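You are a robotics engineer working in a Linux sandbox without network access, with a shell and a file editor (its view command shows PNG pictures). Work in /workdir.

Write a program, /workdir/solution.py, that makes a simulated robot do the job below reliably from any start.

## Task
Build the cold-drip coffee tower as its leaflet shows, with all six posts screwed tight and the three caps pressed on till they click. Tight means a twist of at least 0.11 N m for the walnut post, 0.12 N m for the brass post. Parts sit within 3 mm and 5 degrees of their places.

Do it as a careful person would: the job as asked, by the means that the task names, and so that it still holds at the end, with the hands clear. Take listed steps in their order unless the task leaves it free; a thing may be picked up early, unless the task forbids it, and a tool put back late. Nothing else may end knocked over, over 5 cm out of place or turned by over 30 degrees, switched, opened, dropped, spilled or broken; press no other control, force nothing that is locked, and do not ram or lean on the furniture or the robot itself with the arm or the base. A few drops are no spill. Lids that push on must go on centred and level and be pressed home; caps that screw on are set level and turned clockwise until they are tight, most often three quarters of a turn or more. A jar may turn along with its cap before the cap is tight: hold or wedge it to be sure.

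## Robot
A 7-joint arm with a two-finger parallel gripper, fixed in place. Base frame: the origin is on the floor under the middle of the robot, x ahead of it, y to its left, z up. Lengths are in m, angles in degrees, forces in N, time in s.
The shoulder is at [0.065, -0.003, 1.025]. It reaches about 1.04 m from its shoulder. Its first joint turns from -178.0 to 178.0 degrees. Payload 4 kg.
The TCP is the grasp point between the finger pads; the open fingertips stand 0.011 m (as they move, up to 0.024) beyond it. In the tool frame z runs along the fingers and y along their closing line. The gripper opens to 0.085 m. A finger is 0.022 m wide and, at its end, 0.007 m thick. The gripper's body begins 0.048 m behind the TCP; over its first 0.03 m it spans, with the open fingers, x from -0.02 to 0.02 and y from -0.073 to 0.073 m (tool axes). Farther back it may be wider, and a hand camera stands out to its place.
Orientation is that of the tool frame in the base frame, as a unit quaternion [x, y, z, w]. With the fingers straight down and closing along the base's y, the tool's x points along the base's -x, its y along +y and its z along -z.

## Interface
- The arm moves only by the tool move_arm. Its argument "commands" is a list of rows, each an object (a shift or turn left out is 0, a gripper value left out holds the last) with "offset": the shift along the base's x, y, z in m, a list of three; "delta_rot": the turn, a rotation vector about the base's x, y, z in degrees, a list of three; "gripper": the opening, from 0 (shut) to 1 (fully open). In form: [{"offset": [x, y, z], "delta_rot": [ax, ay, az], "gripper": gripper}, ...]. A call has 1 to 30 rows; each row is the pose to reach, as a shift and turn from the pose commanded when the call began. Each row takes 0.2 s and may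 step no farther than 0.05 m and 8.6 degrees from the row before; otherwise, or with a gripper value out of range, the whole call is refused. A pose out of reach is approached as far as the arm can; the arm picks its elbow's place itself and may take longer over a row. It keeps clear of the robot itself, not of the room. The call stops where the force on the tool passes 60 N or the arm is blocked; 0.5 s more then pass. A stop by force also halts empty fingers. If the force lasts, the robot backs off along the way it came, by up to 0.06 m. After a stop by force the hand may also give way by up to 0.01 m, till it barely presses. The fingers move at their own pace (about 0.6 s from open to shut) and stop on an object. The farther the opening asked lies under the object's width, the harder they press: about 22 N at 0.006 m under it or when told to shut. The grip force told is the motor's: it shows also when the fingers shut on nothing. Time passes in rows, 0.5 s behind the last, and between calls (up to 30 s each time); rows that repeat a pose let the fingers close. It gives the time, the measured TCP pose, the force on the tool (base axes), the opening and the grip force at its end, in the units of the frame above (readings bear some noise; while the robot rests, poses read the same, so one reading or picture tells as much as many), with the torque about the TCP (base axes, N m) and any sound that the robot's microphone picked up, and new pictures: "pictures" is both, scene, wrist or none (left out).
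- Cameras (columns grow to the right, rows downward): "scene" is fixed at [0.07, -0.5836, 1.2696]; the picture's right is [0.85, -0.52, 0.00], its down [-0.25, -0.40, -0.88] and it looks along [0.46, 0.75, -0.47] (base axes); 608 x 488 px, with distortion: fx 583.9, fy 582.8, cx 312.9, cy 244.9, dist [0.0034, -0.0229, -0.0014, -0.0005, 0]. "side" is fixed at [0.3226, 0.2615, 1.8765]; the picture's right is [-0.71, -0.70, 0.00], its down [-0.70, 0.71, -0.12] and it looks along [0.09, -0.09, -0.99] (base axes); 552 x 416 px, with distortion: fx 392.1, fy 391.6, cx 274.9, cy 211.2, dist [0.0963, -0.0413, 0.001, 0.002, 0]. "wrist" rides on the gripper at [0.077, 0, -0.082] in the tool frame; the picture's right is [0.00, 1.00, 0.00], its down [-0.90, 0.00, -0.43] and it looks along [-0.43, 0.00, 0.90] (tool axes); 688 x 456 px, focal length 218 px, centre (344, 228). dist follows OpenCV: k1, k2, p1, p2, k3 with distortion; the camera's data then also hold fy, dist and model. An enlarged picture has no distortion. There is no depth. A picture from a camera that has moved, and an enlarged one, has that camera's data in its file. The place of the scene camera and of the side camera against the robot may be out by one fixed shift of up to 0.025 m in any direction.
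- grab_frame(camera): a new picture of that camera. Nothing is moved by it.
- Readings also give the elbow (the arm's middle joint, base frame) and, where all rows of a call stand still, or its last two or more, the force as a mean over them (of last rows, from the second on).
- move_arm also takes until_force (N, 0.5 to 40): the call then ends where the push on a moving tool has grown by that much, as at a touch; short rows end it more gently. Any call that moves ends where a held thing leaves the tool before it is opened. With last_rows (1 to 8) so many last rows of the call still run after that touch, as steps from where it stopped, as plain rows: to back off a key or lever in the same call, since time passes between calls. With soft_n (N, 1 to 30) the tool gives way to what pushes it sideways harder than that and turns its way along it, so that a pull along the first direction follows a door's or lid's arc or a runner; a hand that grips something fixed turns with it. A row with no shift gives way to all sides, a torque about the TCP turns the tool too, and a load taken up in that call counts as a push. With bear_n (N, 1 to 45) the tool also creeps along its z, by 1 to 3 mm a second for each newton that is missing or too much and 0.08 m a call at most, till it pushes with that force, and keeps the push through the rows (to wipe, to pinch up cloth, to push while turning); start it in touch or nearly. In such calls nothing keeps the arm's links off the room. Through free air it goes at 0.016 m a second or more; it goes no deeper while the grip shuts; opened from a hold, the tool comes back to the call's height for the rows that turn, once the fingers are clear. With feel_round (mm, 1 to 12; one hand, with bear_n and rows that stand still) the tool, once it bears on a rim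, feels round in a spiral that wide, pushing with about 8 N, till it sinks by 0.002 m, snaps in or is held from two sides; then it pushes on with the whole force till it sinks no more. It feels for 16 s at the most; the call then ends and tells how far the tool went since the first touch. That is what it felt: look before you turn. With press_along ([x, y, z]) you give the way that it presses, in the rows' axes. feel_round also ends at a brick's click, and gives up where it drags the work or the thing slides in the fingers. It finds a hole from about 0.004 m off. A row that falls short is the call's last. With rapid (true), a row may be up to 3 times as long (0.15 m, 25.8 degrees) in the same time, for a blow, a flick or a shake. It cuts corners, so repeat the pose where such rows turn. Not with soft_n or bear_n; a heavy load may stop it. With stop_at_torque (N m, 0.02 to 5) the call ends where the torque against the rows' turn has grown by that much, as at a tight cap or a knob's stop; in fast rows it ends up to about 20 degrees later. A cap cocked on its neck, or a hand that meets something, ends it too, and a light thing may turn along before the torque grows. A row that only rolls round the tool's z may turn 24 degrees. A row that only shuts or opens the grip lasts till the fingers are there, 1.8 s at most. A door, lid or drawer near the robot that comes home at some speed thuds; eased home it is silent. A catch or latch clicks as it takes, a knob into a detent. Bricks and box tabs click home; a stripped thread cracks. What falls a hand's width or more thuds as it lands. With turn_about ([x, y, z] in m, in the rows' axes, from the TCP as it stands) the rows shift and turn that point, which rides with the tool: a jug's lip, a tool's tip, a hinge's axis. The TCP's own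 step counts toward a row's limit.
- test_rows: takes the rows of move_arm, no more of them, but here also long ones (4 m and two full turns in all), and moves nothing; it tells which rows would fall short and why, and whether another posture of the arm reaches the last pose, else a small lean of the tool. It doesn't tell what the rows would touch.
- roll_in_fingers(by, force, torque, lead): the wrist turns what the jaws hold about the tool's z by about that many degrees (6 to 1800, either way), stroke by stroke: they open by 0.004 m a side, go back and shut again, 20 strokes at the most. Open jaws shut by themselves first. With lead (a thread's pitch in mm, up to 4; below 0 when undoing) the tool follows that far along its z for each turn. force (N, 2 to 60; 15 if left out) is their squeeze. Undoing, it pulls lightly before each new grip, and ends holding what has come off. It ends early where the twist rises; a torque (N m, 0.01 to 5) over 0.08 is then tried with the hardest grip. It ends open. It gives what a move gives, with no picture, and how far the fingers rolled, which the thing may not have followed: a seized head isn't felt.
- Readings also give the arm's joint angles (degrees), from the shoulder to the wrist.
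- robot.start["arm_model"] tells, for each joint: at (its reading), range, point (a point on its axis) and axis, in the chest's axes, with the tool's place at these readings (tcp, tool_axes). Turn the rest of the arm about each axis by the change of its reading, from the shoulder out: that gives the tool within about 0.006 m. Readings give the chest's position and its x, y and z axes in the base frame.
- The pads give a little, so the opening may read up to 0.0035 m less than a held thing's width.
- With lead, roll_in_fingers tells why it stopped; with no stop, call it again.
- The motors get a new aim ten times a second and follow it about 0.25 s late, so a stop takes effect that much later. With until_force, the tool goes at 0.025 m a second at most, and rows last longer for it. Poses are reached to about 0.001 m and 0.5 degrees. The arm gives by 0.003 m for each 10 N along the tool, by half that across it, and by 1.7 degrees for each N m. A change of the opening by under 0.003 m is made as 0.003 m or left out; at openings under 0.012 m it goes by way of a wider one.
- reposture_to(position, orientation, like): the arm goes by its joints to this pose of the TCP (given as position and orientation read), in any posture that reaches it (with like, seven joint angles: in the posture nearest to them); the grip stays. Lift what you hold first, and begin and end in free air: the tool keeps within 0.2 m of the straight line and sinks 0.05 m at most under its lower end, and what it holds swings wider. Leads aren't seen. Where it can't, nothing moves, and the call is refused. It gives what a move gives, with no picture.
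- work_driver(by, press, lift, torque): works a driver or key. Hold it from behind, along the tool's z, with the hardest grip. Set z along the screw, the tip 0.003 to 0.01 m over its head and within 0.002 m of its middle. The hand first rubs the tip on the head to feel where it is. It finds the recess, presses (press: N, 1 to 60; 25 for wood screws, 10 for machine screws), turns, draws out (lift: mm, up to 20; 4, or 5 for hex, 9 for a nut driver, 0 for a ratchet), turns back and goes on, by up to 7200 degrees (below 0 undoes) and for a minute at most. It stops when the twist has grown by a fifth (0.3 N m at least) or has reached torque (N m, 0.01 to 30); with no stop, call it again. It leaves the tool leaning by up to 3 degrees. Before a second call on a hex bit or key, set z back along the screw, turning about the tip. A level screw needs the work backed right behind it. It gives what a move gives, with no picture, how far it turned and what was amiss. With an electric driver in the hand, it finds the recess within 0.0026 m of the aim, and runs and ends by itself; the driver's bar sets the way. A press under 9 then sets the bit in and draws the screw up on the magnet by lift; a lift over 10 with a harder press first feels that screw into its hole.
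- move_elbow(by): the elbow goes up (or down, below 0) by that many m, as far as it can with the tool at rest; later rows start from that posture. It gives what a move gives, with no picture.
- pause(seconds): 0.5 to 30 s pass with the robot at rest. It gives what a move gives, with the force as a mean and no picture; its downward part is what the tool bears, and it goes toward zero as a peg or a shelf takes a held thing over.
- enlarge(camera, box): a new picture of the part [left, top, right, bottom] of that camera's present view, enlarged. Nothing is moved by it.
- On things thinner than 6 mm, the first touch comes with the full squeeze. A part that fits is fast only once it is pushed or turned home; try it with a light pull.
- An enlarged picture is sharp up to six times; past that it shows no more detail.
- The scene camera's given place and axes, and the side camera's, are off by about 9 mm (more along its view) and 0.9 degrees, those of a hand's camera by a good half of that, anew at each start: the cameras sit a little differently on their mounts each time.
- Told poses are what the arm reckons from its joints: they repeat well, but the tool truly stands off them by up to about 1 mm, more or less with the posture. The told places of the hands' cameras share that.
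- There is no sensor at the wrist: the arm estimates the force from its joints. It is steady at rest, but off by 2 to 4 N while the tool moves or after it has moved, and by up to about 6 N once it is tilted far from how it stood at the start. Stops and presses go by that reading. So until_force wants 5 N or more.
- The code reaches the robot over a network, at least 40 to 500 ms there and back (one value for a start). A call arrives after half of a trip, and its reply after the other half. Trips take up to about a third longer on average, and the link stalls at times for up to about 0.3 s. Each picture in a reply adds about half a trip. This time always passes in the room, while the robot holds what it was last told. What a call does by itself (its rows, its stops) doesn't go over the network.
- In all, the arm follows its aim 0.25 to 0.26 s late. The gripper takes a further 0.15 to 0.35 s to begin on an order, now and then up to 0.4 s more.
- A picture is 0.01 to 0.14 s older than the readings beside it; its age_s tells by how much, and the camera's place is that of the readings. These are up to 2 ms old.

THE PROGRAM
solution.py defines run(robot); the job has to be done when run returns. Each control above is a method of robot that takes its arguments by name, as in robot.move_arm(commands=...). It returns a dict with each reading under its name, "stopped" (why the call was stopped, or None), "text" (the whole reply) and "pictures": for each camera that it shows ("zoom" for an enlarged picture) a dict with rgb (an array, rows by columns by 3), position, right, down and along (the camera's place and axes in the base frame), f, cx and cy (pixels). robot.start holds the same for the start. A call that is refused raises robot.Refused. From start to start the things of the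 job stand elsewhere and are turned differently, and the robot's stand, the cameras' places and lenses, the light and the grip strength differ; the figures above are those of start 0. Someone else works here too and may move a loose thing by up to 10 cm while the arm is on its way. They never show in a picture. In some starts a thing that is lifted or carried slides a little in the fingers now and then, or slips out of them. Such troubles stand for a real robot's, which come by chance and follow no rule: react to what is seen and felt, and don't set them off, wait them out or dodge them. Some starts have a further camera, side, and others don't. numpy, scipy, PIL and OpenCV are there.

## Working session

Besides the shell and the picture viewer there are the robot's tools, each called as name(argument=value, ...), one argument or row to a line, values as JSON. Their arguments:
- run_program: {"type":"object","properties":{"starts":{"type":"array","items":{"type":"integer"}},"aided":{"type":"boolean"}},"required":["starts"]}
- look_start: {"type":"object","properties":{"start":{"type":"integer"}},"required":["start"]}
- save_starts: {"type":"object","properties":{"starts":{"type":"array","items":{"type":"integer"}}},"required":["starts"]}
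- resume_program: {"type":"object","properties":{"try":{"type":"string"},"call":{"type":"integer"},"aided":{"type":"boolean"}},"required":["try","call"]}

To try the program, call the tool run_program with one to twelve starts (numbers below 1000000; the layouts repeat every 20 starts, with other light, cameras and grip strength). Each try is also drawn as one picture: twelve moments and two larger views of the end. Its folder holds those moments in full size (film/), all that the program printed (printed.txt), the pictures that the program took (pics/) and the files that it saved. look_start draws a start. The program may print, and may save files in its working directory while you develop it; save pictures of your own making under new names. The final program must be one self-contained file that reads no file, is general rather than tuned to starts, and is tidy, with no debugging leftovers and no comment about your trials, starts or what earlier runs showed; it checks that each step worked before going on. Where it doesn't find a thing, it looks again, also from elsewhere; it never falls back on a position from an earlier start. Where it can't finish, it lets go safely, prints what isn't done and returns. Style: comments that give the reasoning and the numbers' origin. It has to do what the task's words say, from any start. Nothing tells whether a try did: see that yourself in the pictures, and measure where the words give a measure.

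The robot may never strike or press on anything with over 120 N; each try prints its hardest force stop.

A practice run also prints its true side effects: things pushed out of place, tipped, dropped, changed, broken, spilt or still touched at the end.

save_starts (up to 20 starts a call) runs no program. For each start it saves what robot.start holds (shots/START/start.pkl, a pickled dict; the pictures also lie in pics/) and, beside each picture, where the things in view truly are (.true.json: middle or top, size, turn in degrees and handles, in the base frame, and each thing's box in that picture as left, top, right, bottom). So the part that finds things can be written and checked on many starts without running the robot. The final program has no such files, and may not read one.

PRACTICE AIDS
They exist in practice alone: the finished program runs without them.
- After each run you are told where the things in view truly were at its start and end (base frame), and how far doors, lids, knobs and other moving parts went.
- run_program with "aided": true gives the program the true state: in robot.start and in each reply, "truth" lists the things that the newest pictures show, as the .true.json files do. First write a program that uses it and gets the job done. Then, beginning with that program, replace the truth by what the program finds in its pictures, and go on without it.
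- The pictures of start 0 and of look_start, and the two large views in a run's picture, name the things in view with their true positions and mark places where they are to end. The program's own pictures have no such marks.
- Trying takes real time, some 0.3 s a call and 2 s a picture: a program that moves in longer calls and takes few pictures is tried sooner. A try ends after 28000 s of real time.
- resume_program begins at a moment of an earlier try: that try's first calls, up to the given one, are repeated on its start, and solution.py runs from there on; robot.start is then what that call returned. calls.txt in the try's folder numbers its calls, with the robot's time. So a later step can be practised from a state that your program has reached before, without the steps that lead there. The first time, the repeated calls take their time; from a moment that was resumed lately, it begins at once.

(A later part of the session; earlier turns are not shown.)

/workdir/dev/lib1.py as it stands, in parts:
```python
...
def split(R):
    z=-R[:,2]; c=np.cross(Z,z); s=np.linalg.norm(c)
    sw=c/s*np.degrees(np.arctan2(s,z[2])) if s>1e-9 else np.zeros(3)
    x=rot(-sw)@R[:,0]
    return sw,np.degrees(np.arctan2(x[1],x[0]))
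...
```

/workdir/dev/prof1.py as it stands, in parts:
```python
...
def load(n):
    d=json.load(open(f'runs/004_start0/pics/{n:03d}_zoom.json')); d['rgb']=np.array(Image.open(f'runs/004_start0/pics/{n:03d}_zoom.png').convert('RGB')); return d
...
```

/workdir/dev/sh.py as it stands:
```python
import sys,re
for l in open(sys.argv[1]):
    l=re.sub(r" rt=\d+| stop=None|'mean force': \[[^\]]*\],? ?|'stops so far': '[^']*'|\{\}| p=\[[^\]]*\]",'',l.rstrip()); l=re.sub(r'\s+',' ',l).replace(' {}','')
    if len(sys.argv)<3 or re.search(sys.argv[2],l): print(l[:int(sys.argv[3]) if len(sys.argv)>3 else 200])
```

```bash
cd /workdir; for s in 0 5 14 18; do echo == $s; python3 dev/sh.py runs/007_start$s/printed.txt 'steps|probe|STOP|roll\]|heard' 330 | sed 's/F=.*M=/M=/'; done; echo; python3 dev/sh.py runs/007_start0/printed.txt 'beaker' 200;  python3 dev/sh.py runs/007_start18/printed.txt . 140 | grep -A16 -E 'grip (cap|shelf)' | tail -34
```

```text
== 0
[STOP] t=55.0 e=[0. 0. 0.] M=[-0.18, 0.11, -0.05] w=0.0503 ff=0.0 j=[54 62 7 21 -7 80 1] stop=stopped in row 5: the held thing left the tool; the commande 
steps -0.09 [(98, 0.01), (86, -0.07), (74, -0.13), (62, -0.05), (50, 0.0), (38, -0.1), (26, -0.07), (14, -0.11), (2, -0.12), (-10, -0.06), (-22, -0.13), (-34, -0.08), (-46, -0.03), (-58, 0.11), (-70, 0.16)]
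[roll] t=251.9 e=[0. 0. 0.] M=[0.02, -0.11, -0.19] w=0.0357 ff=0.1 j=[ -8 38 -42 98 29 56 -20] stop=the twist at the wrist rose to the torque asked for {'fingers rolled': 173.0, 'strokes': 3}
[roll] t=333.0 e=[0. 0. 0.] M=[-0.05, -0.14, -0.13] w=0.0357 ff=0.0 j=[ 56 40 43 92 -30 60 -174] {'fingers rolled': 920.0, 'strokes': 6}
probe [-0.13, -0.16, -0.14, -0.05, -0.07, -0.17]
[STOP] t=351.5 e=[0. 0. 0.] M=[-0.31, 0.13, -0.3] w=0.0632 ff=1.7 j=[ 40 75 92 110 -76 87 -133] stop=stopped in row 4: the force on the tool passed its limit at
[STOP] t=359.6 e=[0. 0. 0.] M=[-0.05, -0.03, -0.12] w=0.0456 ff=0.5 j=[ 40 77 95 109 -76 90 -167] stop=stopped in row 5: the held thing left the tool; the commande
steps -0.15 [(98, -0.05), (86, -0.18), (74, -0.08), (62, -0.27), (50, -0.09), (38, -0.12), (26, -0.04), (14, -0.15), (2, -0.15), (-10, -0.06), (-22, -0.2), (-34, -0.07), (-46, -0.15), (-58, -0.09), (-70, 0.01), (-82, -0.36)]
[roll] t=549.1 e=[0. 0. 0.] M=[0.11, 0.06, -0.15] w=0.0 ff=15.6 j=[-60 18 -55 107 17 64 9] stop=the jaws are shut, and hold nothing {, 'fingers rolled': 0.0, 'strokes': 0}
[roll] t=633.4 e=[0. 0. 0.] M=[0.12, -0.05, -0.12] w=0.0279 ff=0.1 j=[ 6 34 -41 78 22 76 -24] stop=the twist at the wrist rose to the torque asked for {, 'fingers rolled': 175.0, 'strokes': 3}
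[STOP] t=670.3 e=[0. 0. 0.] M=[-0.03, 0.18, -0.09] w=0.0109 ff=0.1 j=[ 20 61 -31 20 28 99 -3] stop=stopped in row 5: the held thing left the tool; the commande {'heard': 'thud', }
[hover cap] t=670.3 e=[0. 0. 0.] M=[-0.03, 0.18, -0.09] w=0.0109 ff=0.1 j=[ 20 61 -31 20 28 99 -3] stop=stopped in row 5: the held thing left the tool; the commande {'heard': 'thud', }
== 5
steps 0.06 [(98, -0.03), (86, 0.01), (74, 0.06), (62, 0.09), (50, 0.07), (38, 0.06), (26, 0.07), (14, 0.07), (2, 0.07), (-10, 0.15), (-22, 0.05), (-34, 0.14), (-46, 0.19), (-58, 0.29)]
[roll] t=242.3 e=[0. 0. 0.] M=[-0.02, 0.14, 0.01] w=0.0356 ff=0.0 j=[-12 43 -30 82 23 62 -13] stop=the twist at the wrist rose to the torque asked for {'fingers rolled': 172.0, 'strokes': 3}
[roll] t=321.7 e=[0. 0. 0.] M=[0.01, 0.18, 0.02] w=0.0356 ff=0.0 j=[ 38 45 40 80 -30 65 -167] {'fingers rolled': 910.0, 'strokes': 6}
probe [0.02, 0.05, 0.09, 0.08, 0.09, 0.1]
[STOP] t=341.5 e=[0. 0. 0.] M=[-0.04, 0.44, 0.09] w=0.0616 ff=0.0 j=[ 22 77 88 86 -79 88 -131] stop=stopped in row 4: the force on the tool passed its limit at
[STOP] t=345.3 e=[0. 0. 0.] M=[0.04, 0.25, 0.06] w=0.0449 ff=0.1 j=[ 22 76 88 85 -78 88 -119] stop=stopped in row 2: the held thing left the tool; the commande
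steps 0.01 [(98, 0.06), (86, 0.02), (74, 0.04), (62, 0.08), (50, 0.11), (38, 0.05), (26, 0.06), (14, 0.07), (2, 0.1), (-10, 0.09), (-22, 0.21), (-34, 0.18), (-46, 0.06), (-58, 0.21), (-70, 0.14), (-82, 0.09), (-94, 0.15), (-106, 0.09), (-118, 0.22)]
[roll] t=579.7 e=[0. 0. 0.] M=[-0.08, 0.23, 0.1] w=0.0275 ff=0.0 j=[-10 36 -28 70 16 78 -32] stop=the twist at the wrist rose to the torque asked for {, 'fingers rolled': 176.0, 'strokes': 3}
[roll] t=673.4 e=[0. 0. 0.] M=[-0.18, 0.32, 0.0] w=0.0275 ff=0.1 j=[ 0 40 -33 65 20 81 3] stop=the twist at the wrist rose to the torque asked for {, 'fingers rolled': 291.0, 'strokes': 4}
== 14
steps -0.06 [(98, 0.0), (86, -0.02), (74, -0.12), (62, 0.03), (50, -0.05), (38, -0.06), (26, -0.15), (14, -0.13), (2, 0.01), (-10, 0.01), (-22, -0.12), (-34, -0.15), (-46, -0.04), (-58, 0.11), (-70, 0.22)]
[roll] t=211.3 e=[0. 0. 0.] M=[-0.11, 0.09, -0.05] w=0.0355 ff=0.1 j=[ 7 40 -38 89 26 61 -21] stop=the twist at the wrist rose to the torque asked for {'fingers rolled': 173.0, 'strokes': 3}
[roll] t=289.1 e=[0. 0. 0.] M=[-0.13, -0.03, -0.04] w=0.0352 ff=0.0 j=[ 59 45 36 78 -27 65 -171] {'fingers rolled': 910.0, 'strokes': 6}
probe [-0.06, -0.2, 0.03, -0.03, -0.06, -0.13]
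[STOP] t=303.4 e=[0. 0. 0.] M=[-0.06, 0.03, -0.05] w=0.0608 ff=2.4 j=[ 54 76 92 109 -76 87 -137] stop=stopped in row 4: the force on the tool passed its limit at
steps -0.05 [(98, -0.12), (86, -0.03), (74, 0.03), (62, -0.13), (50, -0.08), (38, 0.0), (26, 0.1), (14, -0.06), (2, -0.05), (-10, -0.11), (-22, 0.04), (-34, -0.09), (-46, -0.14), (-58, -0.14), (-70, 0.05), (-82, -0.12), (-94, 0.07), (-106, -0.08), (-118, -0.09), (-130, -0.03)]
[roll] t=469.0 e=[0. 0. 0.] M=[-0.36, 0.0, 0.0] w=0.0 ff=23.5 j=[-63 19 -53 106 15 62 16] stop=the jaws are shut, and hold nothing {, 'fingers rolled': 0.0, 'strokes': 0}
[roll] t=555.4 e=[0. 0. 0.] M=[-0.17, -0.17, -0.13] w=0.0276 ff=0.0 j=[ 14 40 -47 72 27 74 3] stop=the twist at the wrist rose to the torque asked for {, 'fingers rolled': 83.0, 'strokes': 4}
[end] t=640.1 e=[-1.6 -1. -8.1] M=[-0.15, -0.11, -0.01] w=0.0296 ff=0.1 j=[ 27 36 -16 42 10 102 -5] {'heard': 'thud, thud', }
== 18
steps -0.21 [(98, -0.04), (86, -0.35), (74, -0.12), (62, -0.13), (50, -0.15), (38, -0.27), (26, -0.26), (14, -0.1), (2, -0.1), (-10, -0.11), (-22, -0.25), (-34, -0.06), (-46, -0.11), (-58, -0.08), (-70, -0.02), (-82, 0.08)]
[roll] t=219.0 e=[0. 0. 0.] M=[-0.24, 0.21, -0.27] w=0.0356 ff=0.1 j=[-14 35 -39 101 27 54 -17] stop=the twist at the wrist rose to the torque asked for {'fingers rolled': 172.0, 'strokes': 3}
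[roll] t=296.0 e=[0. 0. 0.] M=[-0.12, 0.19, -0.03] w=0.0356 ff=0.2 j=[ 60 42 57 97 -39 63 -175] {'fingers rolled': 930.0, 'strokes': 6}
probe [-0.04, -0.19, -0.15, -0.08, -0.19, -0.24]
[STOP] t=309.9 e=[0. 0. 0.] M=[-0.22, 0.21, -0.2] w=0.0784 ff=2.6 j=[ 33 75 90 108 -76 86 -133] stop=stopped in row 4: the force on the tool passed its limit at
[STOP] t=312.5 e=[0. 0. 0.] M=[-0.12, 0.26, -0.07] w=0.0416 ff=0.3 j=[ 33 74 91 108 -75 86 -134] stop=stopped in row 1: the held thing left the tool; the commande
steps -0.27 [(98, -0.21), (86, -0.24), (74, -0.25), (62, -0.41), (50, -0.28), (38, -0.09), (26, -0.18), (14, -0.14), (2, -0.33), (-10, -0.22), (-22, -0.07), (-34, -0.05)]
[roll] t=467.2 e=[0. 0. 0.] M=[0.18, 0.05, -0.34] w=0.0 ff=17.5 j=[-67 21 -57 105 21 65 5] stop=the jaws are shut, and hold nothing {, 'fingers rolled': 0.0, 'strokes': 0}
[roll] t=541.3 e=[0. 0. 0.] M=[-0.15, 0.28, -0.09] w=0.028 ff=0.0 j=[ -2 31 -44 84 22 74 -19] stop=the twist at the wrist rose to the torque asked for {, 'fingers rolled': 175.0, 'strokes': 3}
[press] t=587.1 e=[0.3 1.4 9.6] M=[-0.18, 0.03, -0.35] w=0.0 ff=14.6 j=[ 0 29 -42 76 19 82 -16] {'heard': 'snap', }

[grip beaker] t=51.2 e=[ 0.2 0. -0.2] F=[0.2, -0.5, -0.8] M=[0.27, -0.15, -0.02] w=0.0575 ff=21.6 j=[55 73 7 23 -7 71 2]
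[hover beaker] t=55.0 e=[0. 0. 0.] F=[1.2, 2.7, -1.2] M=[-0.18, 0.11, -0.05] w=0.0503 ff=0.0 j=[54 62 7 21 -7 80 1] stop=stopped in row 5: the held thing left the tool; the commande 
[down beaker] t=58.1 e=[ 0.1 -0.2 0.5] F=[0.7, 0.2, 0.0] M=[0.12, 0.13, 0.09] w=0.0503 ff=0.0 j=[55 62 7 25 -6 77 1] 
[hover cup] t=328.9 e=[ -21.8 -229.8 -31.3] F=[0.0, 0.0, -0.4] M=[0.01, 0.14, -0.26] w=0.0424 ff=0.0 j=[ 30 79 122 99 -74 118 -175] {'out of
[down cup] t=332.2 e=[ -21.9 -229.3 -31.4] F=[0.1, 0.8, -1.0] M=[-0.09, 0.26, -0.07] w=0.0424 ff=0.0 j=[ 31 81 118 102 -76 114 -175]
 gap -35.4
[grip screen] t=338.6 e=[-40.8 60.4 56.6] F=[-0.2, 0.4, -0.3] M=[0.0, 0.27, -0.14] w=0.0048 ff=0.0 j=[ 30 76 113 102 -71 109 -175]
[hover screen] t=340.9 e=[ -32.2 -253.3 -57.3] F=[1.1, 0.8, -1.8] M=[-0.19, 0.48, -0.22] w=0.0048 ff=0.0 j=[ 27 72 122 94 -68 118 -176] {'ou
[down screen] t=347.1 e=[ -32.6 -253. -57.9] F=[0.6, 0.9, 0.9] M=[-0.04, 0.15, -0.09] w=0.0048 ff=0.0 j=[ 31 74 111 103 -70 106 -175]
 gap -61.9
[grip brass post] t=352.7 e=[ 6.2 -449.1 73. ] F=[0.5, 0.1, -0.3] M=[-0.31, 0.31, -0.12] w=0.0096 ff=0.0 j=[ 30 72 114 100 -68 108 -175]
[hover brass post] t=354.7 e=[ -96.9 -254.7 -9.3] F=[0.1, 1.4, -1.5] M=[-0.12, 0.12, -0.36] w=0.0096 ff=0.2 j=[ 28 69 122 93 -66 117 -175] {
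[down brass post] t=357.0 e=[ -96.4 -254.1 -9.4] F=[0.2, -0.5, -0.1] M=[0.18, 0.04, -0.16] w=0.0096 ff=0.1 j=[ 29 70 119 96 -66 114 -176]
 gap -13.4
[turn] t=358.0 e=[ -97.1 -255.3 -9.8] F=[-0.9, 1.3, 0.0] M=[0.02, -0.18, -0.24] w=0.0096 ff=0.1 j=[ 27 73 122 96 -68 118 -175] {'out of reac
--
[grip shelf] t=549.5 e=[ 0.3 -0.7 0.4] F=[-1.0, -0.1, -0.7] M=[0.13, -0.21, -0.12] w=0.0528 ff=23.6 j=[-24 61 -36 67 35 63 16]
[hover shelf] t=554.4 e=[-0.5 0.2 -0.1] F=[-0.5, -0.3, -0.4] M=[0.14, 0.0, -0.07] w=0.0528 ff=23.6 j=[-13 33 -45 72 23 84 0]
[down shelf] t=557.5 e=[ 0.4 -0.6 2.4] F=[-0.4, -0.2, 4.7] M=[0.39, 0.76, 0.16] w=0.0528 ff=23.9 j=[-13 34 -45 76 23 79 0]
 gap -1.6
[grip cap] t=566.6 e=[ 0.2 -0.5 0.1] F=[-0.4, 0.7, 0.1] M=[-0.11, 0.06, -0.15] w=0.0192 ff=17.7 j=[ 23 78 -34 22 37 84 8]
[hover cap] t=572.6 e=[-0.2 -0.2 0.2] F=[0.0, 1.2, 0.1] M=[-0.21, 0.08, -0.24] w=0.0192 ff=17.6 j=[ 4 30 -41 73 22 86 -25]
[down cap] t=575.1 e=[0.1 0.9 0. ] F=[-0.5, 1.0, 3.1] M=[-0.11, 0.09, -0.08] w=0.0192 ff=18.0 j=[ 4 30 -40 76 22 84 -25] stop=stopped in row
 gap 2.6
[cap touch] t=581.0 e=[ 0.4 -0. 0. ] F=[0.4, 0.1, 2.6] M=[0.02, -0.07, -0.42] w=0.0 ff=14.3 j=[ 0 29 -43 75 19 83 -16] stop=stopped in row 7
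 gap 1.8
[press] t=581.8 e=[0.4 0.2 1.3] F=[0.2, 0.1, 4.8] M=[0.01, -0.06, -0.42] w=0.0 ff=14.0 j=[ 0 29 -43 75 19 83 -16]
 gap 1.6
[press] t=582.5 e=[0.5 0.1 2.4] F=[0.0, -0.3, 5.9] M=[0.06, -0.04, -0.41] w=0.0 ff=14.0 j=[ 0 29 -43 75 19 83 -16]
 gap 1.2
[press] t=583.3 e=[0.7 0.6 3.5] F=[-0.1, -0.2, 8.2] M=[0.03, -0.07, -0.43] w=0.0 ff=14.0 j=[ 0 29 -43 75 19 83 -16]
 gap 0.8
[press] t=584.1 e=[0.7 0.7 4.5] F=[0.0, 0.0, 9.8] M=[0.06, -0.12, -0.37] w=0.0 ff=14.2 j=[ 0 29 -43 76 19 83 -16]
 gap 0.3
[press] t=584.8 e=[0.7 0.6 5.7] F=[-0.3, 0.1, 11.7] M=[0.0, -0.08, -0.42] w=0.0 ff=14.1 j=[ 0 29 -43 76 19 82 -16]
 gap -0.0
[press] t=585.6 e=[0.5 1. 6.9] F=[-0.9, 1.0, 12.4] M=[-0.17, -0.02, -0.39] w=0.0 ff=14.3 j=[ 0 29 -42 76 19 82 -16]
```

```bash
cd /workdir; cat > dev/lg.py <<'E'
import sys,pickle,cv2,numpy as np
def sheet(ims,out,cols=4,w=430):
    ims=[cv2.resize(i,(w,int(w*0.68)),interpolation=cv2.INTER_AREA) for i in ims]
    while len(ims)%cols: ims.append(ims[0]*0)
    cv2.imwrite(out,np.vstack([np.hstack(ims[i:i+cols]) for i in range(0,len(ims),cols)]))
def lab(im,t):
    im=np.ascontiguousarray(im); cv2.putText(im,t,(5,25),0,0.8,(0,255,255),2); return im
if __name__=='__main__':
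    ims=[]
    for a in sys.argv[1:]:
        d,idx=a.split(':'); L=pickle.load(open(f'/workdir/runs/{d}/log.pkl','rb'))
        if idx=='?': print([(i,l['tag']) for i,l in enumerate(L)]); continue
        for i in idx.split(','): ims.append(lab(L[int(i)]['pic']['rgb'][...,::-1],f"{d} {i} {L[int(i)]['tag']}"))
    if ims: sheet(ims,'/workdir/pics/a.png')
E
python3 dev/lg.py 007_start5:?; python3 dev/lg.py 007_start0:11,12,13,29 007_start5:29,52,53,54,55,57,58,60 007_start18:57,58,59,60,61,62,63,64
```

```text
[(0, 'survey'), (1, 'survey'), (2, 'survey'), (3, 'survey'), (4, 'survey'), (5, 'survey'), (6, 'pads'), (7, 'cal'), (8, 'cal'), (9, 'cal'), (10, 'cal'), (11, 'pre beaker'), (12, 'lift beaker'), (13, 'hover beaker'), (14, 'pre lid'), (15, 'lift lid'), (16, 'hover lid'), (17, 'pre walnut post'), (18, 'lift walnut post'), (19, 'hover walnut post'), (20, 'screwed'), (21, 'pre walnut post'), (22, 'lift walnut post'), (23, 'hover walnut post'), (24, 'screwed'), (25, 'pre walnut post'), (26, 'lift walnut post'), (27, 'hover walnut post'), (28, 'screwed'), (29, 'pre shelf'), (30, 'lift shelf'), (31, 'hover shelf'), (32, 'shelf'), (33, 'pre cup'), (34, 'lift cup'), (35, 'hover cup'), (36, 'pre screen'), (37, 'lift screen'), (38, 'hover screen'), (39, 'pre brass post'), (40, 'lift brass post'), (41, 'hover brass post'), (42, 'screwed'), (43, 'pre brass post'), (44, 'lift brass post'), (45, 'hover brass post'), (46, 'screwed'), (47, 'pre brass post'), (48, 'lift brass post'), (49, 'hover brass post'), (50, 'screwed'), (51, 'pre shelf'), (52, 'lift shelf'), (53, 'hover shelf'), (54, 'shelf'), (55, 'tower'), (56, 'pre cap'), (57, 'lift cap'), (58, 'hover cap'), (59, 'cap on'), (60, 'cap pressed'), (61, 'pre jar'), (62, 'lift jar'), (63, 'jar'), (64, 'hover jar'), (65, 'pre jar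 lid'), (66, 'lift jar lid'), (67, 'hover jar lid'), (68, 'tower')]
```

View /workdir/pics/a.png

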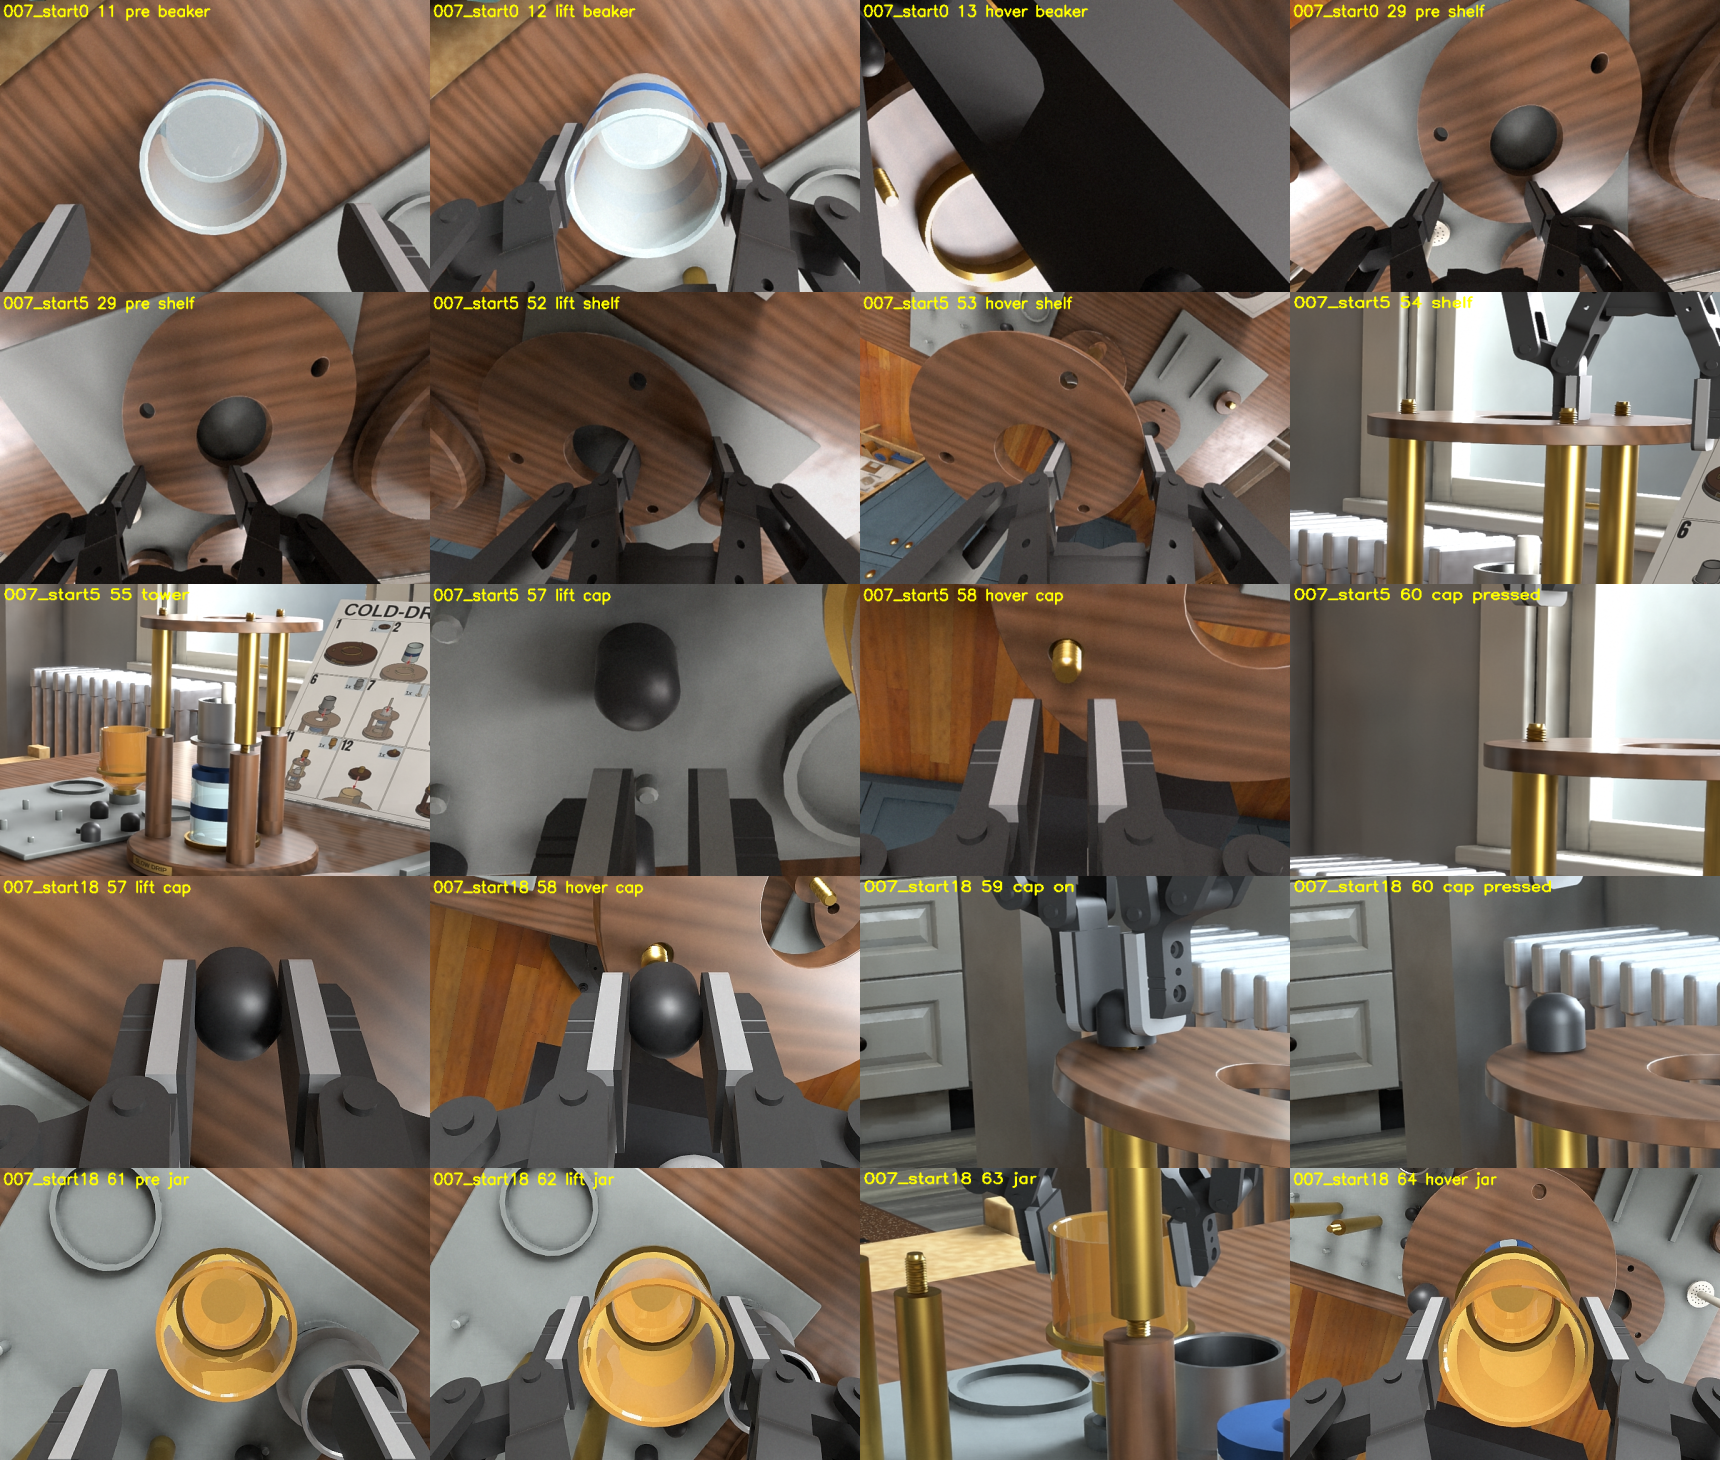

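```bash
cd /workdir; ls; ls dev runs; wc -l dev/*.py solution.py
```

```text
dev
pics
runs
shots
solution.py
start0
dev:
__pycache__
cal1.py
cal2.py
corr0.npy
kin.py
lg.py
lib0.py
lib1.py
lib2.py
mock0.py
mont.py
prof1.py
sh.py
vis0.py

runs:
002_start0
003_start0
004_start0
005_start0
006_start0
006_start1
006_start2
006_start3
006_start4
006_start5
007_start0
007_start14
007_start18
007_start5
   28 dev/cal1.py
   27 dev/cal2.py
   17 dev/kin.py
   14 dev/lg.py
   40 dev/lib0.py
   62 dev/lib1.py
   59 dev/lib2.py
   22 dev/mock0.py
   13 dev/mont.py
   50 dev/prof1.py
    4 dev/sh.py
  101 dev/vis0.py
   90 solution.py
  527 total
```

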